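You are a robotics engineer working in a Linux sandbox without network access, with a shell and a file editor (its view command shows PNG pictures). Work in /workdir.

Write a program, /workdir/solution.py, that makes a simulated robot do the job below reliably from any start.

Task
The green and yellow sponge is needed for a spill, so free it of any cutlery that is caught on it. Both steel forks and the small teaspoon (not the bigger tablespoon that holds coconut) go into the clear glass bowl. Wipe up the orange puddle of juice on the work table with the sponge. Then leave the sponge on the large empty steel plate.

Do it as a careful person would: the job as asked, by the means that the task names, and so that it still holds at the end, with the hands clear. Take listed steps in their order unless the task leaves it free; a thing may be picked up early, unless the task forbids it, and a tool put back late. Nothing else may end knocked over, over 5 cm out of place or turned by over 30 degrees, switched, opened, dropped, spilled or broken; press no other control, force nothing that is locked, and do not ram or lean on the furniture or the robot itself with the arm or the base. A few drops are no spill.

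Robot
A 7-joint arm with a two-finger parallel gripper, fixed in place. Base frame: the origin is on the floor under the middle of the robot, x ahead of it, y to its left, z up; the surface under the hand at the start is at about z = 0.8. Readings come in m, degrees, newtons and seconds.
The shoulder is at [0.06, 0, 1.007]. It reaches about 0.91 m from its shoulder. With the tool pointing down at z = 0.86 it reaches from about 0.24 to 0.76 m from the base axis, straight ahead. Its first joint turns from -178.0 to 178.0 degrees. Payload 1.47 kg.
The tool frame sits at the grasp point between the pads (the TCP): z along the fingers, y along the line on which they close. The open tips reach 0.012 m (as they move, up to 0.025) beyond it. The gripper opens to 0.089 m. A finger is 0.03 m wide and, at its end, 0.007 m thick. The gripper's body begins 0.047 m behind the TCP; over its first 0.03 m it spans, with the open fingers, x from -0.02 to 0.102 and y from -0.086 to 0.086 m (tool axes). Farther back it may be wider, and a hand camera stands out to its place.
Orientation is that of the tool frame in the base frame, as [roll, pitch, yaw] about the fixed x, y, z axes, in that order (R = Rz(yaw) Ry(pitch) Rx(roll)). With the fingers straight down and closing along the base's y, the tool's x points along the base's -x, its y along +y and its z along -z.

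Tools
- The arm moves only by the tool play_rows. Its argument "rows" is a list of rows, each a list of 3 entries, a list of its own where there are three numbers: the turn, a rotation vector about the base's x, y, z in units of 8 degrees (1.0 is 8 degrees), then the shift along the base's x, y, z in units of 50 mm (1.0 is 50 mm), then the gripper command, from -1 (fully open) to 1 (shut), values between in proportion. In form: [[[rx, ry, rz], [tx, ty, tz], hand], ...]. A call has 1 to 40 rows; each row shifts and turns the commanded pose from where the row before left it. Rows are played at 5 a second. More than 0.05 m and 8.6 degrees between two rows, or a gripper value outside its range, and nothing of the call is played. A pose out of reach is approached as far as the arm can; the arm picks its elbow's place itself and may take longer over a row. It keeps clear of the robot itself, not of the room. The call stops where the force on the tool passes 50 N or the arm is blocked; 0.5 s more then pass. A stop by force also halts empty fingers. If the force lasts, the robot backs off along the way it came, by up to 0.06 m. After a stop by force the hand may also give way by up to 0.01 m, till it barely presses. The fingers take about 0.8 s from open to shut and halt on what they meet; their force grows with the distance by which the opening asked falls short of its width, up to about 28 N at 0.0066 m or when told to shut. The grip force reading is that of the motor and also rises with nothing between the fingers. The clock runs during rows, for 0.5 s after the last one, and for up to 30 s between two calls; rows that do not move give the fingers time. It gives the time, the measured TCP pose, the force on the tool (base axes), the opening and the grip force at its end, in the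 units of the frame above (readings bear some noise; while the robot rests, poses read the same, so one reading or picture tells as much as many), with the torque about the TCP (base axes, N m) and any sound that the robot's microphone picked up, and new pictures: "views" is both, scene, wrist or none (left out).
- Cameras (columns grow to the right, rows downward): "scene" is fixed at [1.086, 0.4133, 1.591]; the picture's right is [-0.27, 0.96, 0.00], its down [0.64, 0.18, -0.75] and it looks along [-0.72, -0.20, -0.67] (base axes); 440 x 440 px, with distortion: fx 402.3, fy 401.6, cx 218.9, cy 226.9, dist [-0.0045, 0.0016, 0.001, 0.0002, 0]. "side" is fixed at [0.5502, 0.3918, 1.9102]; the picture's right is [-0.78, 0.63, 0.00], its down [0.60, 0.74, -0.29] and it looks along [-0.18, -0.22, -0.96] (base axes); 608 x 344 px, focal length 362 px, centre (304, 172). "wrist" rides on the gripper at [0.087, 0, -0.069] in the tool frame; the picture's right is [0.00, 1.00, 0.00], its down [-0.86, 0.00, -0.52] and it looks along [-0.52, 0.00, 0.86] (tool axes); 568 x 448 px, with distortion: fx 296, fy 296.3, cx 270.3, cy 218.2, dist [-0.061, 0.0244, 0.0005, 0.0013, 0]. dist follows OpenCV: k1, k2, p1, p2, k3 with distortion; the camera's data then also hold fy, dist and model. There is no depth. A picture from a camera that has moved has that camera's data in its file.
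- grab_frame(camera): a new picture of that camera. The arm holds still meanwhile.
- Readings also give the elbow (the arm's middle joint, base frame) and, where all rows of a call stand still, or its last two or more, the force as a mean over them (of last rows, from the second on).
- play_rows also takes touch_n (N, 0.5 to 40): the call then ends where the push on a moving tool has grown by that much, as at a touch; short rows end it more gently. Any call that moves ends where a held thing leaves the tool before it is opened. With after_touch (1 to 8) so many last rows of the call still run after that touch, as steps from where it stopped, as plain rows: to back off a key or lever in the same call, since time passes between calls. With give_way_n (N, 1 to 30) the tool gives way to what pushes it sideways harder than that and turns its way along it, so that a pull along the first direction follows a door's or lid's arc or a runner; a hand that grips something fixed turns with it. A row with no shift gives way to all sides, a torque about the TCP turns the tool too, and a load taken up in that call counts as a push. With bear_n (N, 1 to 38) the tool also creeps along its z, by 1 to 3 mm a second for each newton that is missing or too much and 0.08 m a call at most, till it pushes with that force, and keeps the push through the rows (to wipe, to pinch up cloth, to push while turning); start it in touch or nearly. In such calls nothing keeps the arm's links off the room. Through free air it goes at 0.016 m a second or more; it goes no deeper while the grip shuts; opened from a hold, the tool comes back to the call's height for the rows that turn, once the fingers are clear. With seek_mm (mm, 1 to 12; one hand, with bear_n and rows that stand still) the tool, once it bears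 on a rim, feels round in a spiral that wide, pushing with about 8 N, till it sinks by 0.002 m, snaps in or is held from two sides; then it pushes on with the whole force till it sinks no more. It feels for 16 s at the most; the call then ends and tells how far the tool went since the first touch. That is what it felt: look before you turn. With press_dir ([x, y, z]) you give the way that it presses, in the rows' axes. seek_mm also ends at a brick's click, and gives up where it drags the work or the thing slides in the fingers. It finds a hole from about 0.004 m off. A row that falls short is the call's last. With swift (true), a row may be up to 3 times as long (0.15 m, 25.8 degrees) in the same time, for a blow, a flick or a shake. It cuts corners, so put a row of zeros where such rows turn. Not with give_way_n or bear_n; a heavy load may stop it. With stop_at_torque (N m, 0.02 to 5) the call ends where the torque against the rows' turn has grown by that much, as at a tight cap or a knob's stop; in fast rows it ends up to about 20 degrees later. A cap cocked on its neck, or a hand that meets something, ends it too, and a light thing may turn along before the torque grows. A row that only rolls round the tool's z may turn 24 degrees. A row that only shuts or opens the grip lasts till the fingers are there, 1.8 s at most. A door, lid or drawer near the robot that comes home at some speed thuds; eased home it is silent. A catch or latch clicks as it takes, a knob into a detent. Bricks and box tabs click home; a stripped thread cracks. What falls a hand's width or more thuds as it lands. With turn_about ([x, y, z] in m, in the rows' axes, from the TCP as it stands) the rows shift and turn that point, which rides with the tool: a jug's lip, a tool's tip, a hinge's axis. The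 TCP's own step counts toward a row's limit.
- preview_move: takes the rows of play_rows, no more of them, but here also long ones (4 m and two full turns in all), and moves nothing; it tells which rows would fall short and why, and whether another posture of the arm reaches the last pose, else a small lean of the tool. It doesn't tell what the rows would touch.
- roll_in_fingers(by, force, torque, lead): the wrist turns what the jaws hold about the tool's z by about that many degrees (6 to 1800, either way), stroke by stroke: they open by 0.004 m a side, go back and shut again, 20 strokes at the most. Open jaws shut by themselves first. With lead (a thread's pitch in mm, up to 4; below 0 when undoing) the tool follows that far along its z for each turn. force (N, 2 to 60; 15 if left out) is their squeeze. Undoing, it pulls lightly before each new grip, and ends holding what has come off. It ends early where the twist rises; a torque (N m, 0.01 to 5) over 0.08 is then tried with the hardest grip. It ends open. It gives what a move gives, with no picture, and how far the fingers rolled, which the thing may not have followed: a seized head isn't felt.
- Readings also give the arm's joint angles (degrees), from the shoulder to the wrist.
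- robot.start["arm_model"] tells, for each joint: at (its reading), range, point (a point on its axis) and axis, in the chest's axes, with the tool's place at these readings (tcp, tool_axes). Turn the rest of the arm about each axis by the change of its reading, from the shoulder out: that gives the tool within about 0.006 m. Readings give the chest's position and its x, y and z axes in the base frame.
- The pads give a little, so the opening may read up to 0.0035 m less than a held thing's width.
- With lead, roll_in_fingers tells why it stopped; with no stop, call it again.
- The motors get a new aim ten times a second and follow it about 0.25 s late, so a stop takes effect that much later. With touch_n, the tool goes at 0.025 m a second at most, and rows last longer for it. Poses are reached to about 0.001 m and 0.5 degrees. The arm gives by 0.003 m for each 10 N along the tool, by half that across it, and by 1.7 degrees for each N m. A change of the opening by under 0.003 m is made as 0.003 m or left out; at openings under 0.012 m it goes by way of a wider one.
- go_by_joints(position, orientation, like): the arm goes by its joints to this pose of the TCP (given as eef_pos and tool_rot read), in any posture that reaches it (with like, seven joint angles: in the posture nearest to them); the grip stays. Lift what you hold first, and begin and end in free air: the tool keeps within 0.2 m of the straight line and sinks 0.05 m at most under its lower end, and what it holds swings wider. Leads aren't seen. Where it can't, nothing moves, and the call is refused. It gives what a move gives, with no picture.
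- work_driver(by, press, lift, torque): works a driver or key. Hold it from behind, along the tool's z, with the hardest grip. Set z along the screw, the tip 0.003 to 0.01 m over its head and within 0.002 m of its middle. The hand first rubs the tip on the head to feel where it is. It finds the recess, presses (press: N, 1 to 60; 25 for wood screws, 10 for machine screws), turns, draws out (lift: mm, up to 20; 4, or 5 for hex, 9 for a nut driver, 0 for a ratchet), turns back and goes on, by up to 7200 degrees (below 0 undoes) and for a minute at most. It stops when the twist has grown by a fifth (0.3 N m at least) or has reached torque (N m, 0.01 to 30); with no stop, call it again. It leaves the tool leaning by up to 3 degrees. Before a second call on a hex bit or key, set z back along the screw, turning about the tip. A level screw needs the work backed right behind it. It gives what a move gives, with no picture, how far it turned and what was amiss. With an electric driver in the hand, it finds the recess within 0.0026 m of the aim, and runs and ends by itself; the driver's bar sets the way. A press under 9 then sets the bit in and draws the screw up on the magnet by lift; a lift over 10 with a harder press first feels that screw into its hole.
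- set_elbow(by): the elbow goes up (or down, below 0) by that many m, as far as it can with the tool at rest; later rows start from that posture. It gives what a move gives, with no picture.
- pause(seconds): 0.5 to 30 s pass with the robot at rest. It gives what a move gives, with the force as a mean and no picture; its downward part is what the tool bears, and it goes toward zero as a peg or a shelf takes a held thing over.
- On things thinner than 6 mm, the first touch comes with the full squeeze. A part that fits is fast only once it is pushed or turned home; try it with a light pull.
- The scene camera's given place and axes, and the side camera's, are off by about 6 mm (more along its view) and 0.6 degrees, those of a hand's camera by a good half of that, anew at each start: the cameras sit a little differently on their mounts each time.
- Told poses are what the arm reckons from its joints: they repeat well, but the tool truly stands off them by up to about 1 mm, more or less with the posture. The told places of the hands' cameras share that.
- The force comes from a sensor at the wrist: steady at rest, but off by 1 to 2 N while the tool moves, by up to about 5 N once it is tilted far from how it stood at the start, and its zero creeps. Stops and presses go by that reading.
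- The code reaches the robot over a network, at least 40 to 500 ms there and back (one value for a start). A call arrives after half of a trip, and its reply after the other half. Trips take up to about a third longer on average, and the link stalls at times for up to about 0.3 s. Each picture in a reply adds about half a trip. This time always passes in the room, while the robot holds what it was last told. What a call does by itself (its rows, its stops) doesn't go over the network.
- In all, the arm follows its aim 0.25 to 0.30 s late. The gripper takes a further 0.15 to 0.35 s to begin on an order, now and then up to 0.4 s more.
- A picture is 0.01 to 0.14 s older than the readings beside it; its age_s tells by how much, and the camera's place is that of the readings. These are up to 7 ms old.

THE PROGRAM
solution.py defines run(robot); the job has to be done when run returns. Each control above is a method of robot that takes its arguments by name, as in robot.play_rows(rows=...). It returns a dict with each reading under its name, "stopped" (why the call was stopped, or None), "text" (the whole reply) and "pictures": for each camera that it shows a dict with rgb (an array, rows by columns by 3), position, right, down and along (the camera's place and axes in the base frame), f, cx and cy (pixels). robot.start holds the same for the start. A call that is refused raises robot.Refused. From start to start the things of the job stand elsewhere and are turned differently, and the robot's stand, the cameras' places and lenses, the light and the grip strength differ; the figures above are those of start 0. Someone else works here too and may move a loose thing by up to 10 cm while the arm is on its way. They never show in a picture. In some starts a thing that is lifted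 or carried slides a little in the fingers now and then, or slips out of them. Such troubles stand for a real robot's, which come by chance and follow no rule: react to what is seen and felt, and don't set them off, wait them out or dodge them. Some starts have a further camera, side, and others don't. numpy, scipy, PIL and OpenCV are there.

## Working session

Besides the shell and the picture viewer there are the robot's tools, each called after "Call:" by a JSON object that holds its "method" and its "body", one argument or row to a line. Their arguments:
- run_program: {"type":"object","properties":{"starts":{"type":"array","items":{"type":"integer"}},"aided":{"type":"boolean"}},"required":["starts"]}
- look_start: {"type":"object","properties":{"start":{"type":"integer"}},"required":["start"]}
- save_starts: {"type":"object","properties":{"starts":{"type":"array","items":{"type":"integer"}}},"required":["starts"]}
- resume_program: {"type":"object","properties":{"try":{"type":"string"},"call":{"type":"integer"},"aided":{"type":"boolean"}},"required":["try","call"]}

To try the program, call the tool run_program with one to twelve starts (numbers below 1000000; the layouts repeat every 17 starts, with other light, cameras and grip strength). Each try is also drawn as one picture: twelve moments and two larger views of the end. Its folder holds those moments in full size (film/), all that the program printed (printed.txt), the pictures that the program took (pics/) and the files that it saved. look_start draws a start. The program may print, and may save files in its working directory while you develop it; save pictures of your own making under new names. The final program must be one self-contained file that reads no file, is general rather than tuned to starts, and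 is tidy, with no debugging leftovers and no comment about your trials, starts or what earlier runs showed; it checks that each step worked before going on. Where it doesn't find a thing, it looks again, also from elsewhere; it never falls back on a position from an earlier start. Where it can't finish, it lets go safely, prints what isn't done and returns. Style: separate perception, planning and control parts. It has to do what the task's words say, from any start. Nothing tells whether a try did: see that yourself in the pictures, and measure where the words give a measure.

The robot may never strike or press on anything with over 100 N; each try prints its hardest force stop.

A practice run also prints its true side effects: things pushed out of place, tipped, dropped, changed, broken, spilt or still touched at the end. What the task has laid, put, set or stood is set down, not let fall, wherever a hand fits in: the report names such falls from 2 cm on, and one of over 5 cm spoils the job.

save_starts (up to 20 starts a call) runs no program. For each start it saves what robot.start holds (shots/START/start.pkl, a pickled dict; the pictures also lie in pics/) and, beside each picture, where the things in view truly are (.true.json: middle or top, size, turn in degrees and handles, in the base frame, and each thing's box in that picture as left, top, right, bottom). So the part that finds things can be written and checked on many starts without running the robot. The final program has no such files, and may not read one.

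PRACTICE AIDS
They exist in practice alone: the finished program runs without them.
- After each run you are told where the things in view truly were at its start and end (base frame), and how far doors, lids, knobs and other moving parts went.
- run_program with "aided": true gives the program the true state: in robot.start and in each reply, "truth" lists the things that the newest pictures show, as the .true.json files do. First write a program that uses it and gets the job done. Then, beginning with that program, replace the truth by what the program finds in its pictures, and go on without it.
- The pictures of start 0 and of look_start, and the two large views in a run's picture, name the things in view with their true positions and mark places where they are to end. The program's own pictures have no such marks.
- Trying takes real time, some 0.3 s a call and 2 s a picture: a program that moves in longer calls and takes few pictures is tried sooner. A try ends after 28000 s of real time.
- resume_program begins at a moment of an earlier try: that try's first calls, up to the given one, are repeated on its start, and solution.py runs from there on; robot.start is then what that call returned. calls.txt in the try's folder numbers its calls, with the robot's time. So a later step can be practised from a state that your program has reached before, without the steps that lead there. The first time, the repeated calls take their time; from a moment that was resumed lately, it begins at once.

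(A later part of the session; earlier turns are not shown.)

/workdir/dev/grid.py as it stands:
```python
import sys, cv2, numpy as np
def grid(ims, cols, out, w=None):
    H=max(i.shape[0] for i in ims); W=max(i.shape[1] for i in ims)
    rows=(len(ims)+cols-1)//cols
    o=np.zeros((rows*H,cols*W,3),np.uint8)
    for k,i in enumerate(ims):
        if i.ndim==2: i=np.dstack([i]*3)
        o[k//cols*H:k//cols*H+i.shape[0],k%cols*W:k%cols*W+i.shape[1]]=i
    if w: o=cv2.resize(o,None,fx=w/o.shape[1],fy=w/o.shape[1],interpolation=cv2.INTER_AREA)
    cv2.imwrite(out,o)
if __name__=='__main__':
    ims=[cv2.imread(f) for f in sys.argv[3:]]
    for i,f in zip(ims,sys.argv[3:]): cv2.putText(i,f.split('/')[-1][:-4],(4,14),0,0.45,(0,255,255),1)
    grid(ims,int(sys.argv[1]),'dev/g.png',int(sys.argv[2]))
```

View /workdir/dev/g.png

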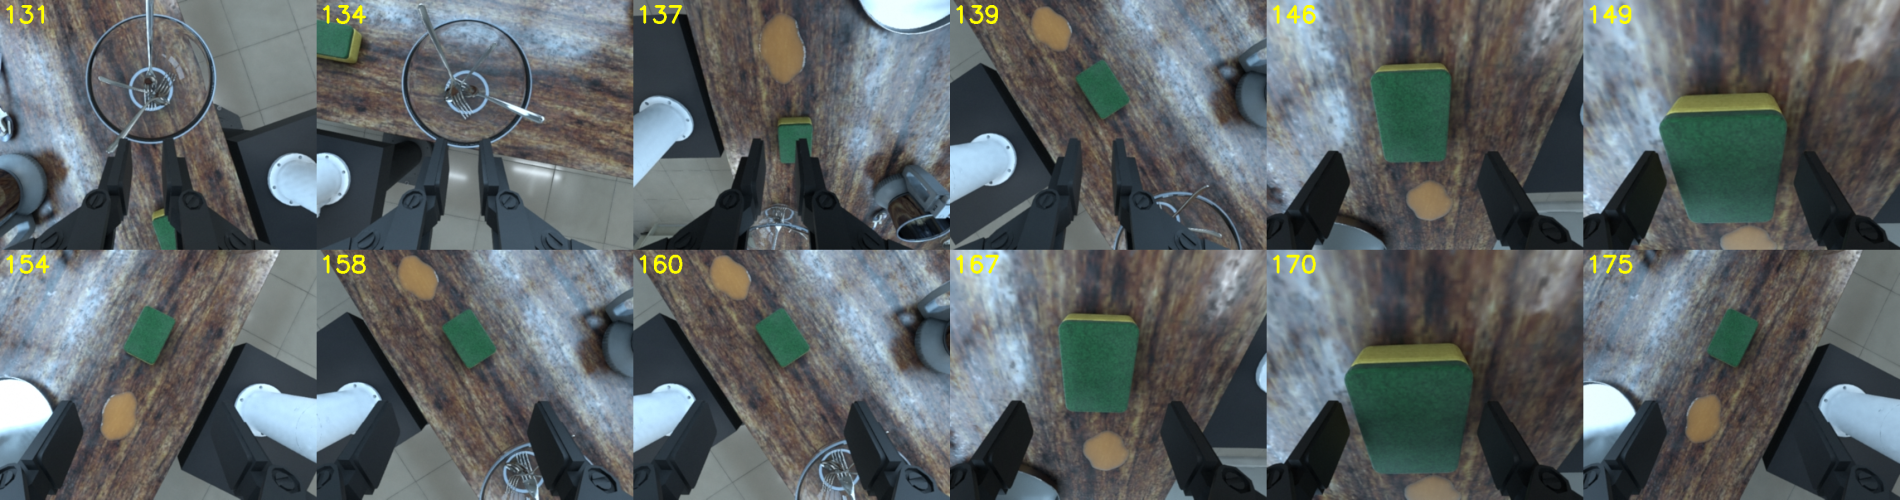

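```bash
cd /workdir; wc -l src/*.py; cat src/h_job.py
```

```text
  124 src/a1_head.py
  148 src/a2_models.py
  200 src/b_view.py
  193 src/c_edges.py
   96 src/d_colour.py
  190 src/e_terrain.py
  278 src/f_plan.py
  163 src/g_control.py
  395 src/h_job.py
 1787 total

# ======================================================================================
# The job
# ======================================================================================

class Hopeless(Exception):
    """A step cannot be done, and trying again will not help."""


class Job:
    """The steps of the job; each looks, plans, moves and checks, and raises a Setback if the check fails."""
    SURVEYS = 5
    WIPES = 6
    ATTEMPTS = 14

    def __init__(self, robot):
        self.robot, self.arm, self.scene = robot, Arm(robot), Scene()
        self.surveys = 0
        self.focus = None           # where the last step went on, to be looked at after a setback
        self.taken_at = None        # the pose at which the held thing was taken
        self.failed_pinches = []
        self.spill = None           # the puddle before the first wipe
        self.wipes = 0

    # ---- looking ----

    def survey(self):
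        """Look over the whole table, starting from where the start pictures show the sponge."""
        if self.surveys == self.SURVEYS:
            raise Hopeless("it was not found anywhere on the table")
        fixed = [View(picture) for name, picture in self.robot.start["pictures"].items() if name == "scene"]
        hint = self.scene.sponge or find_sponge(fixed, Grid(SHOULDER + (0.3, 0, 0), (0.8, 1.4), 0.003))
        middle = azimuth(self.robot.start["eef_pos"] if hint is None else hint.place)
        stations = survey_stations(middle, self.surveys)[::-1 if azimuth(self.arm.pose.place) > middle else 1]
        self.surveys += 1
        self.arm.rise()
        if self.arm.held is None:
            self.arm.grip(0.012)
        views = [self.arm.look_from(stations[0])]
        for station in stations[1:]:
            with contextlib.suppress(FellShort):
                self.arm.fly([station])
            views.append(self.arm.look())
        grid = Grid(from_shoulder(middle, 0.48, TABLE_Z), (0.9, 1.6), 0.002, middle)
        if self.arm.mounting is None:
            self.arm.mounting = calibrate(views, grid)
        else:
            align(views, grid)
        self.scene.note_survey(views, grid)

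    def find(self, getter):
        """Survey the table until the scene knows a thing."""
        while getter() is None:
            self.survey()
        return getter()

    def look_from_both_sides(self, place):
        return [self.arm.look_from(overhead(place, [turn])) for turn in (-60, 60)]

    def look_around(self, place):
        self.scene.note_close_look(self.look_from_both_sides(place), place)

    def dish_shift(self, dish):
        """Look for a dish from where the hand is; tell how far it is from where it was, or None."""
        old = self.scene.dishes[dish]
        edges = Edges([self.arm.look()], Grid(old, (0.5, 0.5), 0.002))
        place = find_dish(edges, dish, apart(edges.grid.points(TABLE_Z), old) < 0.14)
        if place is None:
            return None
        self.scene.note_dish(dish, place)
        return place - old

    def go_over(self, dish, plan):
        """Carry what is held to above its planned pose in a dish that is seen to be there; give that pose."""
        arm, scene = self.arm, self.scene
        for _ in range(4):
            place = scene.dishes[dish]
            terrain = scene.terrain([arm.pose.place, place], scene.survey_views)
            pose = self.first_in_reach(plan(place, terrain))
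            path = plan_carry(arm.pose, pose, arm.body, terrain, dish, place)
            shift = self.dish_shift(dish) if path and arm.glide(path) else None
            if shift is None:
                arm.travel(pose.at_height(CRUISE_Z))
                shift = self.dish_shift(dish)
            if shift is None:
                self.look_around(place)
            elif np.linalg.norm(shift) < 0.015:
                return pose.shifted(shift)
        scene.dishes[dish] = None
        raise Setback(f"the {dish.name} is not where it was")

    def is_still_there(self, dish):
        shift = self.dish_shift(dish)
        return shift is not None and np.linalg.norm(shift) < 0.015

    def first_in_reach(self, options, pose_of=lambda pose: pose):
        """The first planned option that the robot itself says it can reach."""
        for option in options[:15]:
            if self.arm.reaches(pose_of(option)):
                return option
        raise Setback("no pose for it is within reach")

    # ---- cutlery ----

    def stow_cutlery(self):
        """Bring piece after piece to the bowl, seeking those whose place is not known."""
        while self.scene.missing():
            self.find(lambda: self.scene.dishes[BOWL])
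            if self.scene.loose:
                self.put_in_bowl(*self.pick_up(self.scene.next_piece()))
            else:
                self.seek_cutlery()

    def seek_cutlery(self):
        """Look for lost pieces beside the sponge, then over the whole table, then in the bowl."""
        if self.scene.sponge is not None:
            self.look_around(self.scene.sponge.place)
        if not self.scene.loose:
            self.survey()
        if not self.scene.loose:
            self.count_bowl()

    def pick_up(self, known):
        """Take a piece by its neck; give it as last seen, and the way it is held."""
        arm, self.focus = self.arm, known.place
        view = arm.look_from(overhead(known.place))
        piece = confirm(known, view)
        if piece is None:
            self.scene.refuted.append(known)
            raise Setback(f"the {known.kind.name} is not where it was")
        views = [*self.scene.survey_views, view]
        terrain = self.scene.terrain([piece.place], views, leaving_out=known)
        if is_hemmed_in(piece, terrain):
            views += [arm.look_from(pose) for pose in flanks(piece)]
            terrain = self.scene.terrain([piece.place], views, leaving_out=known)
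        self.make_room(piece, terrain)
        pinch = self.first_in_reach(plan_pinches(piece, terrain, self.failed_pinches), lambda way: way.pose(piece))
        piece = self.straddle(piece, pinch)
        arm.grip(0.0)
        if not arm.is_gripping:
            self.failed_pinches.append(pinch)
            raise Setback(f"the fingers missed the {piece.kind.name}")
        self.scene.loose.remove(known)
        self.taken_at, self.focus, arm.held = arm.pose, None, arm.pose.to_tool(piece.points)
        arm.back_out()
        return piece, pinch

    def make_room(self, piece, terrain):
        """Push aside a sponge that leaves no room for a finger, or rake out a piece that the fingers fail to get at."""
        stroke = plan_shove(piece, self.scene.sponge)
        if stroke is None and len(self.failed_pinches) > 1 and not piece.is_on_sponge and is_hemmed_in(piece, terrain):
            stroke = self.first_in_reach(plan_rakes(piece, terrain), lambda ends: ends[0])
        if stroke is not None:
            self.failed_pinches = []
            self.arm.sweep(*stroke)
            raise Setback(f"room had to be made for taking the {piece.kind.name}")

    def straddle(self, piece, pinch):
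        """Bring the finger tips down on both sides of a piece, just clear of what it lies on; give it as last seen."""
        arm = self.arm
        arm.grip(LOOK_OPENING)
        arm.travel(pinch.pose(piece))
        arm.move(pinch.pose(piece).backed(0.11))
        piece = self.follow(piece)
        arm.move(pinch.pose(piece).backed(0.1))
        if arm.feel_down(pinch.pose(piece).backed(0.018), 0.005, 3.5):
            self.failed_pinches.append(pinch)
            raise Setback(f"something is in the way of the {piece.kind.name}")
        piece = self.follow(piece)
        pose = pinch.pose(piece)
        arm.move(pose.backed(0.015), 0.005)
        arm.grip(PINCH_OPENING)
        arm.feel_down(pose.backed(TABLE_Z - piece.place[2] - 0.005), 0.001, 1.5)
        arm.move(arm.pose.backed(0.0015 if arm.tips_z > TABLE_Z + 0.015 else 0.0008))
        return piece

    def follow(self, piece):
        """Look again at a piece under the hand."""
        piece = refit(piece, [self.arm.look()], 0.008, 3)
        if piece.score < 0.45 * piece.kind.least_fit:
            raise Setback(f"the {piece.kind.name} has been moved")
        return piece

    def put_in_bowl(self, piece, pinch):
        """Lower the held piece until it touches deep in the bowl, and only then let go."""
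        arm = self.arm
        shunned = [other.yaw + pinch.turn for other in self.scene.stowed]

        def plan(bowl, terrain):
            return plan_into_bowl(piece.kind, arm.held, self.taken_at, bowl, terrain, shunned)

        for slack in (0.015, 0.02, 0.025, 0.035):
            pose = self.go_over(BOWL, plan)
            arm.move(pose.at_height(min(arm.pose.place[2], pose.place[2] + 0.1)))
            if not arm.feel_down(pose.shifted(0.02 * UP), 0.005, 3.5):
                arm.feel_down(pose.shifted(-0.015 * UP), 0.002, 2.0)
            if self.is_still_there(BOWL) and arm.pose.place[2] < pose.place[2] + slack:
                break
            shunned.append(pose.heading)
        else:
            raise Setback(f"the {piece.kind.name} does not go down into the bowl")
        laid = laid_piece(piece, arm.pose, arm.held, pinch)
        self.failed_pinches, self.focus = [], self.scene.dishes[BOWL]
        arm.release(RELEASE_OPENING)
        arm.withdraw()
        self.check_bowl(laid)

    def check_bowl(self, laid):
        """See that a piece let go in the bowl has stayed there; if it is hidden, that it lies nowhere around."""
        scene, bowl = self.scene, self.scene.dishes[BOWL]
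        seen = find_in_bowl(self.look_into_bowl(), bowl, laid.kind, scene.stowed)
        if seen is None:
            views = self.look_from_both_sides(bowl)
            seen = next(filter(None, (find_in_bowl(view, bowl, laid.kind, scene.stowed) for view in views)), None)
            if seen is None:
                self.note_strays(views, bowl)
        if laid.kind in scene.missing(besides=scene.loose):
            scene.stowed.append(seen or laid)

    def note_strays(self, views, place):
        """Take note of pieces that have newly turned up around a place, if a look from above bears them out."""
        scene, known = self.scene, list(self.scene.loose)
        scene.note_close_look(views, place)
        scene.loose = [piece for piece in scene.loose if any(piece.coincides(other) for other in known)
                       or confirm(piece, self.arm.look_from(overhead(piece.place)))]

    def look_into_bowl(self, turn=0):
        return self.arm.look_from(overhead(self.scene.dishes[BOWL], (turn, 60, -60, 90, -90), height=0.42))

    def count_bowl(self):
        """Take note of lost pieces that have fallen into the bowl, which is seen from a new side after each survey."""
        scene, view = self.scene, self.look_into_bowl((-60, 0, 60)[self.surveys % 3])
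        for kind in scene.missing(besides=scene.loose):
            seen = find_in_bowl(view, scene.dishes[BOWL], kind, scene.stowed)
            scene.stowed += [] if seen is None else [seen]

    # ---- sponge ----

    def take_sponge(self):
        """Take the sponge across its width, once its top is seen to be bare."""
        arm = self.arm
        if arm.held is not None:
            return
        known = self.find(lambda: self.scene.sponge)
        self.focus = known.place
        view = arm.look_from(overhead(known.place))
        sponge = self.follow_sponge(known, view, 0.02)
        if sponge.bare < 0.93:
            raise Setback("something still lies on the sponge")
        terrain = self.scene.terrain([sponge.place], [*self.scene.survey_views, view], leaving_out=known)
        way = self.first_in_reach(plan_sponge_grips(sponge, terrain), lambda way: sponge_grip(sponge, *way))
        arm.grip(FULLY_OPEN)
        arm.travel(sponge_grip(sponge, *way))
        arm.move(sponge_grip(sponge, *way).backed(0.06))
        sponge = self.follow_sponge(sponge, arm.look(), 0.01)
        arm.move(sponge_grip(sponge, *way).backed(0.035))
        if arm.feel_down(sponge_grip(sponge, *way), 0.005, 3.5):
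            raise Setback("something is in the way of the sponge")
        sponge = self.follow_sponge(sponge, arm.look(), 0.012)
        arm.grip(SPONGE_SQUEEZE)
        if not arm.is_gripping:
            raise Setback("the fingers missed the sponge")
        self.scene.sponge = None
        self.taken_at, self.focus, arm.held = arm.pose, None, arm.pose.to_tool(sponge.points)
        arm.withdraw()
        if not shows_sponge(arm.look()):
            raise Setback("what the hand holds is not the sponge")

    @staticmethod
    def follow_sponge(known, view, tolerance):
        sponge = find_sponge([view], Grid(known.place, (0.3, 0.3), 0.002))
        if sponge is None or apart(sponge.place, known.place) > tolerance:
            raise Setback("the sponge has been moved")
        return replace(sponge, yaw=known.yaw + wrap(sponge.yaw - known.yaw, 180))

    def wipe_juice(self):
        """Wipe over the whole puddle, then over what is seen to be left of it."""
        spill = self.spill = self.spill or self.study_spill()
        self.take_sponge()
        wet = spill.points
        for _ in range(2):
            self.wipe(wet)
            self.wipes += 1
            wet = spill.left_in(self.arm.look_from(past_the_sponge(spill.middle)))
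            if len(wet) == 0:
                return
        if self.wipes >= self.WIPES:
            raise Hopeless("some juice does not come off")
        raise Setback("the sponge does not wipe well as it is held")

    def study_spill(self):
        """See the puddle from where it will be checked after wiping."""
        middle = self.find(lambda: self.scene.puddle).mean(0)
        views = [self.arm.look_from(past_the_sponge(middle))]
        spill = find_spill(views, middle) or find_spill(self.scene.survey_views, middle)
        if spill is None:
            self.scene.puddle = None
            raise Setback("the puddle is not where it was seen")
        return spill

    def wipe(self, wet):
        """One pass to and fro over the wet points, bearing down lightly."""
        arm = self.arm
        corners = plan_wipe(wet, arm.held, self.scene.terrain([wet.mean(0)], views=[]))
        if not corners:
            raise Hopeless("there is no room for the sponge")
        arm.travel(corners[0])
        arm.move(corners[0].shifted(0.035 * UP))
        if not arm.feel_down(corners[0].shifted(-0.012 * UP), 0.002, 3.0) or arm.pose.place[2] > SPONGE_TOP + 0.02:
            raise Setback("the sponge did not come down on the table")
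        arm.rub(corners[1:], 5.0)
        arm.withdraw()

    def park_sponge(self):
        """Set the sponge down on the plate, and see that it lies there."""
        arm, scene = self.arm, self.scene
        self.find(lambda: scene.dishes[PLATE])
        self.take_sponge()
        for _ in range(4):
            pose = self.go_over(PLATE, lambda plate, terrain: plan_onto_plate(arm.held, plate, terrain))
            arm.move(pose.shifted(0.05 * UP))
            arm.feel_down(pose.shifted(-0.015 * UP), 0.003, 2.5)
            if arm.pose.place[2] < pose.place[2] + 0.016:
                break
        else:
            raise Setback("the sponge does not go down on the plate")
        self.focus = scene.dishes[PLATE]
        arm.release(0.08)
        arm.withdraw()
        scene.note_close_look([arm.look_from(overhead(self.focus))], self.focus)
        if scene.sponge is None or apart(scene.sponge.points, scene.dishes[PLATE]).max() > PLATE.radius:
            raise Setback("the sponge is not seen on the plate")

    # ---- setbacks ----

    def let_go(self):
        """Set down what is held where it was taken, and get clear."""
        arm = self.arm
        if arm.held is not None and arm.is_gripping:
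            self.focus = self.taken_at.place
            arm.travel(self.taken_at)
            arm.move(self.taken_at.backed(0.05))
            arm.feel_down(self.taken_at.at_height(TABLE_Z + 0.02), 0.002, 3.0)
        if self.focus is None:
            self.focus = arm.pose.place
        if arm.is_gripping:
            arm.release(FULLY_OPEN if arm.reading["width"] > LOOK_OPENING else LOOK_OPENING)
        arm.held = None
        arm.withdraw()

    def recover(self):
        """Get clear, and look afresh at where the trouble was."""
        self.let_go()
        self.look_around(self.focus)
        bowl = self.scene.dishes[BOWL]
        if bowl is not None and apart(bowl, self.focus) < Scene.CLOSE_RANGE and self.scene.missing(self.scene.loose):
            self.count_bowl()
        self.focus = None

    def persist(self, step):
        """Do a step, looking again after each setback; give what went wrong if it stays undone."""
        trouble = None
        for _ in range(self.ATTEMPTS):
            try:
                if trouble is not None:
                    self.recover()
                step()
                return None
            except (Setback, self.robot.Refused) as error:
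                trouble = error
            except Hopeless as error:
                return error
        return trouble

    def attempt(self, step):
        """Persist with a step; if it stays undone, let go safely and give the reason."""
        self.surveys = 0
        trouble = self.persist(step)
        if trouble is not None:
            self.persist(self.let_go)
        return trouble


def run(robot):
    """Do the steps in their order; a lost piece that turns up later is still put into the bowl."""
    job = Job(robot)
    cutlery = job.attempt(job.stow_cutlery)
    juice = job.attempt(job.wipe_juice)
    sponge = job.attempt(job.park_sponge)
    if job.scene.loose:
        cutlery = job.attempt(job.stow_cutlery)
    for trouble, aim in ((cutlery, "put the forks and the teaspoon into the bowl"), (juice, "wipe up the juice"),
                         (sponge, "leave the sponge on the plate")):
        if trouble is not None:
            print(f"Not done: {aim} ({trouble}).")
```

```bash
cd /workdir; cat src/d_colour.py; cat dev/lib.py; cat dev/build.sh
```

```text
# ======================================================================================
# Perception: things known by their colour
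# ======================================================================================

SPONGE_FIT = 0.35
DROP_AREA = 0.005 ** 2


def colour_layers(rgb):
    return np.moveaxis(blur(rgb, 0.8), -1, 0)


def is_green(red, green, blue):
    return np.minimum(green - red, green - blue) > 0.04 * (red + green + blue + 30)


def is_yellow(red, green, blue):
    return (np.minimum(red, green) - blue > 0.11 * (red + green + blue + 30)) & (np.abs(green - red) < 0.13 * red)


def find_sponge(views, grid):
    """The sponge by its top, green or (turned over) yellow, or None."""
    for is_face in (is_green, is_yellow):
        face = is_face(*fuse(views, grid, SPONGE_TOP, colour_layers, 3)).astype(np.float32)
        near = Grid(grid.to_world(cv2.minMaxLoc(blur(face, 0.02 / grid.cell))[3]), (0.16, 0.16), 0.001)
        face = is_face(*fuse(views, near, SPONGE_TOP, colour_layers, 3)).astype(np.float32)
        whole, points, fits = morph(face, cv2.MORPH_CLOSE, 14), near.points(SPONGE_TOP), []
        for yaw in range(0, 180, 2):
            model = Sponge(points[80, 80], yaw, 1.0)
            top, surround = model.covers(points[20:-20, 20:-20]), model.covers(points[20:-20, 20:-20], 0.008)
            _, score, _, cell = cv2.minMaxLoc(cv2.filter2D(whole, -1, (2.0 * top - surround) / top.sum(),
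                                                           borderType=cv2.BORDER_CONSTANT))
            fits.append((score, yaw, cell))
        score, yaw, cell = max(fits)
        if score > SPONGE_FIT:
            sponge = Sponge(at_height(near.to_world(cell), SPONGE_TOP), yaw, 1.0)
            return replace(sponge, bare=face[sponge.covers(points, -0.006)].mean())
    return None


def shows_sponge(view):
    """Whether the sponge fills the gap between the fingers."""
    spots = view.tool[0].to_base(lattice(np.linspace(-0.015, 0.015, 7), np.linspace(-0.01, 0.01, 5), [0.003]))
    colours = sample(view.rgb, view.project(spots)).T
    return (is_green(*colours) | is_yellow(*colours)).mean() > 0.6


def find_puddle(views, grid):
    """The cells of the one wide, evenly orange patch on the table, or None."""
    colours = fuse(views, grid, TABLE_Z, colour_layers, 3)
    red, green, blue = colours
    hue = (green - blue) / np.maximum(red - blue, 1)
    glow = (red - blue) * ((hue > 0.3) & (hue < 0.72) & (red - blue > 0.2 * (red + blue)))
    _, least, _, (column, row) = cv2.minMaxLoc(morph(glow.astype(np.float32), cv2.MORPH_ERODE, 0.016 / grid.cell))
    if least < 35:
        return None
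    alike = resembles(colours, colours[:, row, column], 0.16)
    labels, _ = ndimage.label(morph(alike, cv2.MORPH_OPEN, 0.004 / grid.cell))
    return ndimage.binary_fill_holes(labels == labels[row, column]) if labels[row, column] else None


def resembles(colours, colour, tolerance):
    """Where the colour layers are like this colour: in brightness within the tolerance, closer in tint."""
    ratio = np.log((colours + 5) / (np.reshape(colour, (3, 1, 1)) + 5))
    return (np.abs(ratio.mean(0)) < tolerance) & (np.abs(ratio - ratio.mean(0)).max(0) < tolerance / 2)


class Spill:
    """The puddle's cells, with the colours in and around it, as seen before wiping."""

    def __init__(self, views, grid, cells):
        self.grid, self.cells = grid, cells
        self.colours = fuse(views, grid, TABLE_Z, colour_layers, 3)
        self.points = grid.points(TABLE_Z)[cells][::5]
        self.middle = self.points.mean(0)

    def widened(self, margin):
        return morph(self.cells, cv2.MORPH_DILATE, margin / self.grid.cell)

    def left_in(self, view):
        """The points that are still nearer to the juice's orange than to the table's brown, if more than a drop."""
        colours = fuse([view], self.grid, TABLE_Z, colour_layers, 3)
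        around = self.widened(0.03) & ~self.widened(0.01) & colours.any(0) & self.colours.any(0)
        colours *= np.median((self.colours[:, around] + 1) / (colours[:, around] + 1), axis=1).reshape(3, 1, 1)
        old, new = (red - blue for red, _, blue in (self.colours, colours))
        wet = (new > (np.median(old[self.cells]) + np.median(old[around])) / 2) & self.widened(0.003)
        wet = morph(wet, cv2.MORPH_OPEN, 0.002 / self.grid.cell)
        return self.grid.points(TABLE_Z)[wet & (wet.sum() * self.grid.cell ** 2 > DROP_AREA)][::5]


def find_spill(views, place):
    grid = Grid(place, (0.22, 0.22), 0.001)
    cells = find_puddle(views, grid)
    return None if cells is None else Spill(views, grid, cells)

import sys, glob, pickle, time, os
sys.path.insert(0,'/workdir/dev')
from grid import grid as mosaic
src=''.join(open(f).read() for f in sorted(glob.glob('/workdir/src/*.py')))
exec(compile(src,'SRC','exec'))
def load(f, err=None):
    p=pickle.load(open(f,'rb'))
    v=View(p,(Pose.from_axes(p['pos'],p['R']),p['width'],p.get('held')) if p.get('cam','wrist')=='wrist' else None, err); v.truth=p.get('truth'); v.file=f
    return v
def views(run,tag,err=None): return [load(f,err) for f in sorted(glob.glob(f'{run}/p*_{tag}.pkl'))]
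def show(ims,cols,w=None): mosaic([np.clip(i,0,255).astype(np.uint8)[...,::-1] if i.ndim==3 else np.clip(i,0,255).astype(np.uint8) for i in ims],cols,'/workdir/dev/g.png',w)
def tru(v,name): return [t for t in (v.truth or []) if t['name']==name]
BIG=lambda: Grid((0.4,0.15),(1.1,1.7),0.002)
def cal(run):
    f=run+'/cal.npy'
    if not os.path.exists(f): np.save(f,calibrate(views(run,'survey'),BIG()))
    return np.load(f)

def alltruth(vs,name):
    o={}
    for v in vs:
        for t in tru(v,name): o[tuple(t['centre'])]=t
    return list(o.values())
def label(vs,p,yaw):
    b=min([(apart(t['centre'],p),n,t) for n in('fork','teaspoon','tablespoon','glass mixing bowl','draining plate') for t in alltruth(vs,n)],key=lambda x:x[0],default=(1,))
    if b[0]>0.05: return '-'
    d=level_axes(b[2]['yaw'])@(p-np.array(b[2]['centre']))*1000
    return '%s:%.0f,%.0f/%.0f'%(b[1][:4],d[0],d[1],wrap(yaw-b[2]['yaw']))
def pl(vs,ps): return ' '.join('[%s%s %.2f %s]'%(p.kind.name[:3],oid(p),p.score,label(vs,p.place,p.yaw)) for p in ps)
def syaw(t):
    c=np.array(t['corners'])[:,:2]; return bearing(max((c[1]-c[0],c[2]-c[1]),key=np.linalg.norm))
def ortho(vs,g,z=0.8):
    best=np.zeros(g.shape); out=np.zeros((*g.shape,3),np.float32); P=g.points(z)
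    for v in vs:
        rgb,valid=v.from_above(g,z); w=valid*(v.place[2]-z)/np.linalg.norm(P-v.place,axis=2)
        m=w>best; out[m]=rgb[m]; best[m]=w[m]
    return out
def draw(v,ps):
    im=v.rgb.copy()
    for p,col in zip(ps,[(255,0,0),(0,255,0),(0,120,255),(255,255,0),(255,0,255)]*3):
        for c in v.project(p.points): cv2.circle(im,tuple(c.round().astype(int)),1,col,-1)
    return im
def scene_of(run):
    f=run+'/scene.pk'; vs=views(run,'survey',cal(run))[:8]; S=Scene()
    if os.path.exists(f):
        d=pickle.load(open(f,'rb')); K={k.name:k for k in(FORK,TEASPOON,TABLESPOON)}
        S.dishes={BOWL:d['b'],PLATE:d['p']}; S.sponge=Sponge(*d['s']); S.puddle=d['w']; S.loose=[Piece(K[n],K[n].face_up,p,y,s) for n,p,y,s in d['l']]
        S.survey_views,S.surveyed_points=vs,S.known_points(); return S
    m=np.mean([azimuth(v.tool[0].place) for v in vs])+4.4
    S.note_survey(vs,Grid(from_shoulder(m,0.48,TABLE_Z),(0.9,1.6),0.002,m))
    pickle.dump(dict(b=S.dishes[BOWL],p=S.dishes[PLATE],s=(S.sponge.place,S.sponge.yaw,S.sponge.bare),w=S.puddle,l=[(p.kind.name,p.place,p.yaw,p.score) for p in S.loose]),open(f,'wb'))
    return S
def tmap(T,poses=(),w=0.026,k=2.5):
    im=cv2.resize(cv2.applyColorMap(np.clip((T.heights-0.8)/0.18*255,0,255).astype(np.uint8),cv2.COLORMAP_TURBO)[...,::-1].copy(),None,fx=k,fy=k,interpolation=0)
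    for p in poses:
        for c in T.grid.to_cells(p.to_base(hand_points(w))): im[int(c[1]*k+1),int(c[0]*k+1)]=255
    return im.astype(np.float32)

def oid(p): return next((' r%d'%r for r,o in zip((0,180,97,-97,50,-50),any_way_up(p.kind)) if o is p.outline),' s')

import json
def pic(run,n,err=None,width=0.026):
    f=f'{run}/pics/{n:03d}_wrist'; p=json.load(open(f+'.json')); p['rgb']=cv2.imread(f+'.png')[...,::-1]
    y=np.array(p['right']); d,a=np.array(p['down']),np.array(p['along'])
    x=-0.857*d-0.515*a; x/=np.linalg.norm(x); z=np.cross(x,y); R=np.column_stack([x,y,z])
    v=View(p,(Pose.from_axes(np.array(p['position'])-R@CAMERA_ON_TOOL,R),width,None),err); v.truth=None; v.n=n; return v
def picnums(run): return sorted(int(os.path.basename(f)[:3]) for f in glob.glob(run+'/pics/*_wrist.png'))
def times(run): return {int(l.split()[0]):float(l.split()[1]) for l in open(run+'/calls.txt') if l.split()[0].isdigit()}
def lab(im,s):
    im=np.ascontiguousarray(im); cv2.putText(im,s,(5,40),0,1.4,(255,255,0),3); return im
#!/bin/bash
cd /workdir; cat src/*.py > solution.py
for f in "$@"; do cat dev/$f.py >> solution.py; done
python3 -m pyflakes solution.py 2>/dev/null; python3 -c "exec(open('solution.py').read())"; wc -l solution.py
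```

```bash
cd /workdir; cat src/a1_head.py src/a2_models.py src/b_view.py
```

```text
"""Clear the cutlery into the glass bowl, wipe up the juice, put the sponge on the steel plate.

Parts: models of the hand and the things, perception (pictures to places), planning (places to
hand poses), control (hand poses to robot calls) and the job that ties them together.
Lengths are in metres, angles in degrees, places in the base frame.
"""
import contextlib
import itertools
from dataclasses import dataclass, replace

import cv2
import numpy as np
from scipy import ndimage, optimize
from scipy.spatial.transform import Rotation

# ======================================================================================
# Models: geometry and the hand
# ======================================================================================

UP = np.array([0.0, 0.0, 1.0])
SHOULDER = np.array([0.06, 0.0, 1.007])
TABLE_Z = 0.8
FULLY_OPEN = 0.089
TOOL_DOWN = np.diag([1.0, -1.0, -1.0])
CAMERA_ON_TOOL = np.array([0.087, 0.0, -0.069])
CAMERA_DOWN_PITCH = 31.0


def unit(angle):
    """Level unit vector with this bearing."""
    return np.array([np.cos(np.radians(angle)), np.sin(np.radians(angle)), 0.0])


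def level_axes(yaw):
    """Rows: along the bearing, to the left of it, up."""
    return np.array([unit(yaw), unit(yaw + 90), UP])


def wrap(angle, period=360.0):
    return (angle + period / 2) % period - period / 2


def bearing(vector):
    return float(np.degrees(np.arctan2(vector[1], vector[0])))


def apart(a, b):
    """Level distance between points."""
    return np.linalg.norm(np.asarray(a)[..., :2] - np.asarray(b)[..., :2], axis=-1)


def at_height(point, z):
    return np.array([point[0], point[1], z])


def azimuth(point):
    return bearing(np.asarray(point)[:2] - SHOULDER[:2])


def from_shoulder(angle, radius, z):
    return at_height(SHOULDER + radius * unit(angle), z)


def lattice(*values):
    return np.array(list(itertools.product(*values)))


@dataclass(frozen=True, eq=False)
class Pose:
    """The hand: fingers down, camera side toward heading and raised by pitch, leaned by roll."""
    place: np.ndarray
    heading: float
    pitch: float = 0.0
    roll: float = 0.0

    @classmethod
    def from_axes(cls, place, axes):
        heading, roll, dip = Rotation.from_matrix(axes @ TOOL_DOWN).as_euler("ZXY", degrees=True)
        return cls(np.array(place, float), heading, -dip, roll)

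    @property
    def axes(self):
        turn = Rotation.from_euler("ZXY", [self.heading, self.roll, -self.pitch], degrees=True)
        return turn.as_matrix() @ TOOL_DOWN

    def shifted(self, by):
        return replace(self, place=self.place + by)

    def backed(self, distance):
        return self.shifted(-distance * self.axes[:, 2])

    def at_height(self, z):
        return replace(self, place=at_height(self.place, z))

    def bringing(self, tool_point, target):
        """The same attitude, placed so that this point of the tool is at the target."""
        return replace(self, place=target - self.axes @ tool_point)

    def to_base(self, points):
        return self.place + points @ self.axes.T

    def to_tool(self, points):
        return (points - self.place) @ self.axes


def tip_reach(width):
    """How far the finger tips stand beyond the TCP at this opening."""
    return float(np.interp(width, [0.025, 0.04, 0.06, FULLY_OPEN], [0.0252, 0.0243, 0.0213, 0.0125]))


def finger_tiers(width, side):
    """Cross sections of one finger with its links from the tip back, in the tool frame."""
    tiers = [(0.0, 0.008), (0.016, 0.008), (0.018, 0.013), (0.039, 0.013),
             (0.05, 0.022), (0.06, 0.031), (0.068, 0.048)]
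    return [lattice(np.linspace(-0.015, 0.015, 5), side * (width / 2 + np.array([0, thick / 2, thick])),
                    [tip_reach(width) - back]) for back, thick in tiers]


def hand_points(width):
    """Points all over the fingers, the gripper's body and the camera, in the tool frame."""
    body = lattice(np.linspace(-0.03, 0.03, 7), np.linspace(-0.052, 0.052, 11), [-0.042, -0.07, -0.1])
    camera = lattice(np.linspace(0.04, 0.102, 7), [-0.014, 0.0, 0.014], [-0.047, -0.08])
    return np.vstack([*finger_tiers(width, -1), *finger_tiers(width, 1), body, camera])


# ======================================================================================
# Models: the things
# ======================================================================================

@dataclass(frozen=True, eq=False)
class Outline:
    """Edge marks of a thing; each row: along, across, height, bearing of the edge's normal, weight."""
    marks: np.ndarray
    doubt: float = 0.0      # how much better than usual it must fit to be believed

    @property
    def points(self):
        return self.marks[self.marks[:, 4] > 0, :3]

    def sloped(self, angle):
        """With the head lowered by this angle."""
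        marks, pivot = self.marks.copy(), 0.008 * UP
        marks[:, :3] = Rotation.from_euler("y", angle, degrees=True).apply(marks[:, :3] - pivot) + pivot
        return replace(self, marks=marks)


def cutlery_outline(profile, tines, roll):
    """Outline of a piece at rest, rolled about its length; profile rows: along, half width, height in mm."""
    turn = Rotation.from_euler("x", roll, degrees=True)
    cos, sin, _ = unit(roll)
    rims = [turn.apply(profile * (1, side, 1) - (0, 0, 6)) + (0, 1.7 * side * np.sign(cos) * abs(sin), 0)
            for side in (-1, 1)]
    marks = [(*(rims[0][0] + rims[1][0]) / 2, 0.0, 2.0)]
    for rim in rims:
        run = np.concatenate([[0], np.cumsum(np.linalg.norm(np.diff(rim[:, :2], axis=0), axis=1))])
        for distance in np.arange(8, run[-1] - 2, 8):
            before, mark, after = np.transpose([np.interp(distance + np.array([-2, 0, 2]), run, x) for x in rim.T])
            marks.append((*mark, 90 + bearing(after - before), 1.0))
        marks += [(rim[0, 0] - beyond, *rim[1, 1:], 90.0, -1.0) for beyond in (9, 16)]
    if abs(cos) > 0.9:
        marks += [(*turn.apply((along, across, height - 6)), 90.0, 0.6)
                  for along, height in tines for across in (-8.9, -4.7, -2.1, 2.1, 4.7, 8.9)]
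    marks, body = np.array(marks), np.vstack(rims)
    lowest, tilt = max(((body[:, 2] + tilt * body[:, 0]).min(), tilt) for tilt in np.linspace(-0.2, 0.2, 81))
    marks[:, 2] += tilt * marks[:, 0] - lowest + 1.5
    return Outline(marks / (1000, 1000, 1000, 1, 1), doubt=0.13 if roll else 0.0)


def ring_outline(*rings):
    """Outline from circles given as (radius, height)."""
    return Outline(np.array([(*(radius * unit(angle)[:2]), height, angle, 1.0)
                             for radius, height in rings for angle in range(0, 360, 10)]))


class Kind:
    """A kind of cutlery: its outlines, how well they must fit, and how it comes to rest in the bowl."""

    def __init__(self, name, profile, least_fit, tines=(), rolls=(180,), rest_height=0.0, rest_slope=0.0):
        self.name, self.least_fit = name, least_fit
        self.rest_height, self.rest_slope = rest_height, rest_slope
        self.length = np.ptp(profile[:, 0]) / 1000
        self.face_up, *self.tumbled = (cutlery_outline(profile, tines, roll) for roll in (0, *rolls))


@dataclass(frozen=True, eq=False)
class Piece:
    """A piece of cutlery as seen: place is under its middle, yaw points to its head."""
    kind: Kind
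    outline: Outline
    place: np.ndarray
    yaw: float
    score: float

    @property
    def points(self):
        return self.place + self.outline.points @ level_axes(self.yaw)

    @property
    def is_on_sponge(self):
        return self.place[2] > TABLE_Z + 0.015

    def spot(self, along):
        """The middle of its cross section this far toward the head."""
        near = np.abs(self.outline.points[:, 0] - along) < 0.009
        return self.place + np.array([along, *self.outline.points[near, 1:].mean(0)]) @ level_axes(self.yaw)

    @property
    def evidence(self):
        """The fit, with a long outline counting for more than a short one."""
        return (self.score - self.outline.doubt) * np.sqrt(self.kind.length)

    def coincides(self, other):
        along, across, _ = level_axes(self.yaw) @ (other.place - self.place)
        return abs(wrap(self.yaw - other.yaw, 180)) < 15 and abs(across) < 0.012 + 0.1 * abs(along) < 0.026


@dataclass(frozen=True, eq=False)
class Sponge:
    """The sponge as seen: place is the middle of its top, bare the share of the top that shows."""
    place: np.ndarray
    yaw: float
    bare: float

    @property
    def points(self):
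        half = SPONGE_SIZE[:2] / 2
        box = lattice(np.linspace(-1, 1, 7) * half[0], np.linspace(-1, 1, 5) * half[1], [0.0, -SPONGE_SIZE[2]])
        return self.place + box @ level_axes(self.yaw)

    def covers(self, points, margin=0.0):
        offsets = np.abs((points - self.place) @ level_axes(self.yaw).T)
        return (offsets[..., :2] < SPONGE_SIZE[:2] / 2 + margin).all(-1)


SPOON_PROFILE = np.array([(-70, 0, 2), (-67, 4.2, 2), (-50, 4.2, 2), (-25, 3.3, 6), (0, 2.4, 10), (25, 2, 11),
                          (31, 9, 10), (39, 13.5, 9), (48, 14.5, 9), (57, 12.5, 9), (65, 7.5, 9), (70, 0, 9)])
FORK_PROFILE = np.array([(-97.5, 0, 2), (-95, 5.4, 2), (-75, 5.4, 2), (-45, 4.9, 5), (-25, 3.8, 8), (-5, 2.9, 10),
                         (10, 2.6, 11), (16, 3.2, 11), (28, 7.7, 9), (36, 11, 7), (46, 12.3, 3.5), (58, 12, 1),
                         (70, 12, 3), (85, 11.5, 10), (97.5, 11, 20)])
FORK = Kind("fork", FORK_PROFILE, 0.27, tines=[(56, 1), (70, 3), (85, 10)], rolls=(180, 97, -97, 50, -50),
            rest_height=0.052, rest_slope=33.0)
TEASPOON = Kind("teaspoon", SPOON_PROFILE, 0.5, rest_height=0.026, rest_slope=25.0)
TABLESPOON = Kind("tablespoon", SPOON_PROFILE * 1.36, 0.33)


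@dataclass(frozen=True, eq=False)
class Dish:
    """A round dish: its outline, and its upper face as rows of (radius, height)."""
    name: str
    outline: Outline
    face: np.ndarray

    @property
    def radius(self):
        return self.face[-1, 0]

    @property
    def height(self):
        return self.face[-1, 1]

    def points(self, place):
        square = lattice(*[np.linspace(-self.radius, self.radius, 21)] * 2, [0.0])
        return place + square[np.linalg.norm(square, axis=1) <= self.radius]


BOWL = Dish("bowl", ring_outline((0.096, 0.085), (0.0935, 0.089), (0.0435, 0.003), (0.037, 0.003)),
            np.array([(0.04, 0.004), (0.052, 0.012), (0.063, 0.022), (0.075, 0.041), (0.084, 0.061),
                      (0.093, 0.089), (0.099, 0.089)]))
PLATE = Dish("plate", ring_outline((0.104, 0.019)), np.array([(0.09, 0.003), (0.1, 0.019), (0.105, 0.019)]))
SPONGE_SIZE = np.array([0.09, 0.06, 0.032])
SPONGE_TOP = TABLE_Z + SPONGE_SIZE[2]


# ======================================================================================
# Perception: cameras
# ======================================================================================

class Grid:
    """A level raster: columns along the bearing yaw, rows to the left of it."""

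    def __init__(self, centre, size, cell, yaw=0.0):
        self.cell, self.yaw = cell, yaw
        self.axes = level_axes(yaw)[:2, :2]
        columns, rows = (int(round(s / cell)) | 1 for s in size)
        self.shape = (rows, columns)
        self.origin = np.asarray(centre)[:2] - np.array([columns // 2, rows // 2]) * cell @ self.axes

    def to_world(self, cells):
        return self.origin + np.asarray(cells, float) * self.cell @ self.axes

    def to_cells(self, points):
        return (np.asarray(points)[..., :2] - self.origin) @ self.axes.T / self.cell

    def value_at(self, layer, point):
        return sample(layer.astype(np.float32), self.to_cells(point))

    def points(self, z):
        rows, columns = np.indices(self.shape)
        return np.dstack([self.to_world(np.dstack([columns, rows])), np.broadcast_to(z, self.shape)])


def sample(image, pixels, outside=0):
    """Interpolated values of an image at (column, row) places of any array shape."""
    pixels = np.asarray(pixels, np.float32)
    flat = pixels.reshape(-1, 2)
    padded = np.zeros((-(-len(flat) // 1024) * 1024, 2), np.float32)
    padded[:len(flat)] = flat
    values = cv2.remap(image, padded.reshape(-1, 1024, 2), None, cv2.INTER_LINEAR, borderValue=(outside,) * 4)
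    return values.reshape(len(padded), -1)[:len(flat)].reshape(pixels.shape[:-1] + image.shape[2:])


def blur(image, sigma):
    return cv2.GaussianBlur(image, (0, 0), sigma)


def morph(image, operation, radius):
    """A morphological operation with a disc of this radius in cells."""
    disc = cv2.getStructuringElement(cv2.MORPH_ELLIPSE, (2 * int(round(radius)) + 1,) * 2)
    if image.dtype == bool:
        return cv2.morphologyEx(image.astype(np.uint8), operation, disc) > 0
    return cv2.morphologyEx(image, operation, disc)


def hull(cells):
    """The convex hull of the marked cells."""
    filled = np.zeros(cells.shape, np.uint8)
    if cells.any():
        cv2.fillConvexPoly(filled, cv2.convexHull(cv2.findNonZero(cells.astype(np.uint8))), 1)
    return filled > 0


class View:
    """One picture with its camera; for the hand camera, tool is (pose, opening, points of what is held)."""

    def __init__(self, picture, tool=None, mounting=None):
        self.rgb = np.ascontiguousarray(picture["rgb"], np.float32)
        self.told_place = np.array(picture["position"], float)
        self.told_axes = np.array([picture["right"], picture["down"], picture["along"]], float)
        self.focal = np.array([picture["f"], picture.get("fy", picture["f"])], float)
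        self.centre = np.array([picture["cx"], picture["cy"]], float)
        self.lens = np.array(picture.get("dist", np.zeros(5)), float)
        self.tool = tool
        self.remount(np.zeros(6) if mounting is None else mounting)
        self.mask_hand()

    def remount(self, error):
        """Correct the camera by its mounting error: a shift and a small turn in its own axes."""
        self.place = self.told_place + error[:3] @ self.told_axes
        self.axes = Rotation.from_rotvec(error[3:]).as_matrix().T @ self.told_axes

    def mask_hand(self):
        """Mark the pixels that show the room and not the fingers or what they hold."""
        hand = np.zeros(self.rgb.shape[:2], np.uint8)
        if self.tool is not None:
            pose, width, held = self.tool
            fingers = [finger_tiers(width, side) for side in (-1, 1)]
            parts = [np.vstack(pair) for tiers in fingers for pair in zip(tiers, tiers[1:])]
            for part in parts + ([] if held is None else [held]):
                cv2.fillConvexPoly(hand, cv2.convexHull(self.project(pose.to_base(part)).astype(np.int32)), 1)
            hand[int(0.92 * len(hand)):] = 1
        self.usable = 1 - cv2.dilate(hand, np.ones((15, 15), np.uint8)).astype(np.float32)
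        self.usable[:2] = self.usable[-2:] = self.usable[:, :2] = self.usable[:, -2:] = 0

    def project(self, points):
        local = (np.asarray(points, float) - self.place) @ self.axes.T
        depth = np.maximum(local[..., 2], 1e-3)
        x, y = np.clip(local[..., 0] / depth, -1.8, 1.8), np.clip(local[..., 1] / depth, -1.8, 1.8)
        k1, k2, p1, p2, k3 = self.lens
        r2 = x * x + y * y
        gain = 1 + r2 * (k1 + r2 * (k2 + r2 * k3))
        bent = [x * gain + 2 * p1 * x * y + p2 * (r2 + 2 * x * x), y * gain + p1 * (r2 + 2 * y * y) + 2 * p2 * x * y]
        return np.stack(bent, -1) * self.focal + self.centre

    def rays(self, pixels):
        """Directions through these pixels, in the camera's axes."""
        matrix = np.array([[self.focal[0], 0, self.centre[0]], [0, self.focal[1], self.centre[1]], [0, 0, 1]])
        flat = cv2.undistortPoints(np.asarray(pixels, float).reshape(-1, 1, 2), matrix, self.lens).reshape(-1, 2)
        return np.column_stack([flat, np.ones(len(flat))])

    def meet(self, rays, z):
        """Where these rays meet the level plane at height z."""
        directions = rays @ self.axes
        return self.place + directions * (z - self.place[2]) / np.minimum(directions[:, 2:], -1e-3)

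    def from_above(self, grid, z):
        """The picture redrawn on the grid at height z, and where it is valid."""
        pixels = self.project(grid.points(z)).astype(np.float32)
        return (cv2.remap(self.rgb, pixels, None, cv2.INTER_LINEAR, borderMode=cv2.BORDER_REPLICATE),
                cv2.remap(self.usable, pixels, None, cv2.INTER_LINEAR) > 0.99)

    def sees(self, points):
        return sample(self.usable, self.project(points)) > 0.99


def fuse(views, grid, z, feature, layers):
    """Mean over the views of a feature of the plane at height z; steep views count most."""
    total = np.zeros((layers, *grid.shape), np.float32)
    weights = np.zeros(grid.shape, np.float32)
    points = grid.points(z)
    for view in views:
        rgb, valid = view.from_above(grid, z)
        if valid.any():
            x, y, width, height = cv2.boundingRect(valid.astype(np.uint8))
            part = np.s_[y:y + height, x:x + width]
            steepness = (view.place[2] - z) / np.linalg.norm(points[part] - view.place, axis=2)
            weight = (valid[part] * steepness ** 4).astype(np.float32)
            total[(slice(None), *part)] += weight * feature(rgb[part])
            weights[part] += weight
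    return total / np.maximum(weights, 1e-6)


def grain(rgb, fine=0.8, coarse=4.0):
    """The fine texture of a picture, free of slow changes of light."""
    grey = rgb.mean(2)
    return blur(grey, fine) - blur(grey, coarse)


def table_matches(first, second, grid, half=12, search=9):
    """Pairs of places at which two maps of the table show the same bits of wood grain."""
    (a, a_valid), (b, b_valid) = first, second
    reach = half + search
    shared = cv2.erode((a_valid & b_valid).astype(np.uint8), np.ones((2 * reach + 1,) * 2, np.uint8),
                       borderValue=0)
    pairs = []
    for row, column in np.argwhere(shared[::20, ::20]) * 20:
        fit = cv2.matchTemplate(b[row - reach:row + reach + 1, column - reach:column + reach + 1],
                                a[row - half:row + half + 1, column - half:column + half + 1], cv2.TM_CCOEFF_NORMED)
        _, best, _, (u, v) = cv2.minMaxLoc(fit)
        if best > 0.7 and 0 < u < 2 * search and 0 < v < 2 * search:
            du = 0.5 * (fit[v, u + 1] - fit[v, u - 1]) / max(2 * best - fit[v, u + 1] - fit[v, u - 1], 1e-6)
            dv = 0.5 * (fit[v + 1, u] - fit[v - 1, u]) / max(2 * best - fit[v + 1, u] - fit[v - 1, u], 1e-6)
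            pairs.append([(column, row), (column + u - search + du, row + v - search + dv)])
    return grid.to_world(np.reshape(pairs, (-1, 2, 2)))


def table_ties(views, grid):
    """For each two views that overlap: their numbers and their matching places."""
    maps = [(grain(rgb), valid) for rgb, valid in (view.from_above(grid, TABLE_Z) for view in views)]
    ties = [(i, j, table_matches(maps[i], maps[j], grid)) for i, j in itertools.combinations(range(len(views)), 2)]
    return [(i, j, pairs) for i, j, pairs in ties if len(pairs) >= 8]


def align(views, grid):
    """Shift each view by the millimetre or two that it disagrees with the others about the table's grain."""
    ties, own = table_ties(views, grid), np.eye(len(views))
    if ties:
        gaps = [np.median(pairs[:, 1] - pairs[:, 0], axis=0) for _, _, pairs in ties]
        shifts = np.linalg.lstsq([own[i] - own[j] for i, j, _ in ties], gaps, rcond=1e-6)[0]
        for view, shift in zip(views, shifts):
            view.place = view.place + (*shift, 0.0)


def calibrate(views, grid):
    """Mounting error of the hand camera, such that all views agree about the table's grain."""
    ties = []
    for i, j, pairs in table_ties(views, grid):
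        points = np.dstack([pairs, np.full((len(pairs), 2), TABLE_Z)])
        ties.append([(view, view.rays(view.project(points[:, k]))) for k, view in enumerate((views[i], views[j]))])
    spread = np.array([0.003] * 3 + [0.006] * 3)

    def misfit(scaled):
        for view in views:
            view.remount(scaled * spread)
        gaps = [(a.meet(a_rays, TABLE_Z) - b.meet(b_rays, TABLE_Z))[:, :2].ravel() for (a, a_rays), (b, b_rays) in ties]
        return np.concatenate([gap / 0.001 for gap in gaps] + [scaled])

    error = optimize.least_squares(misfit, np.zeros(6), loss="soft_l1").x * spread
    for view in views:
        view.remount(error)
        view.mask_hand()
    return error
```

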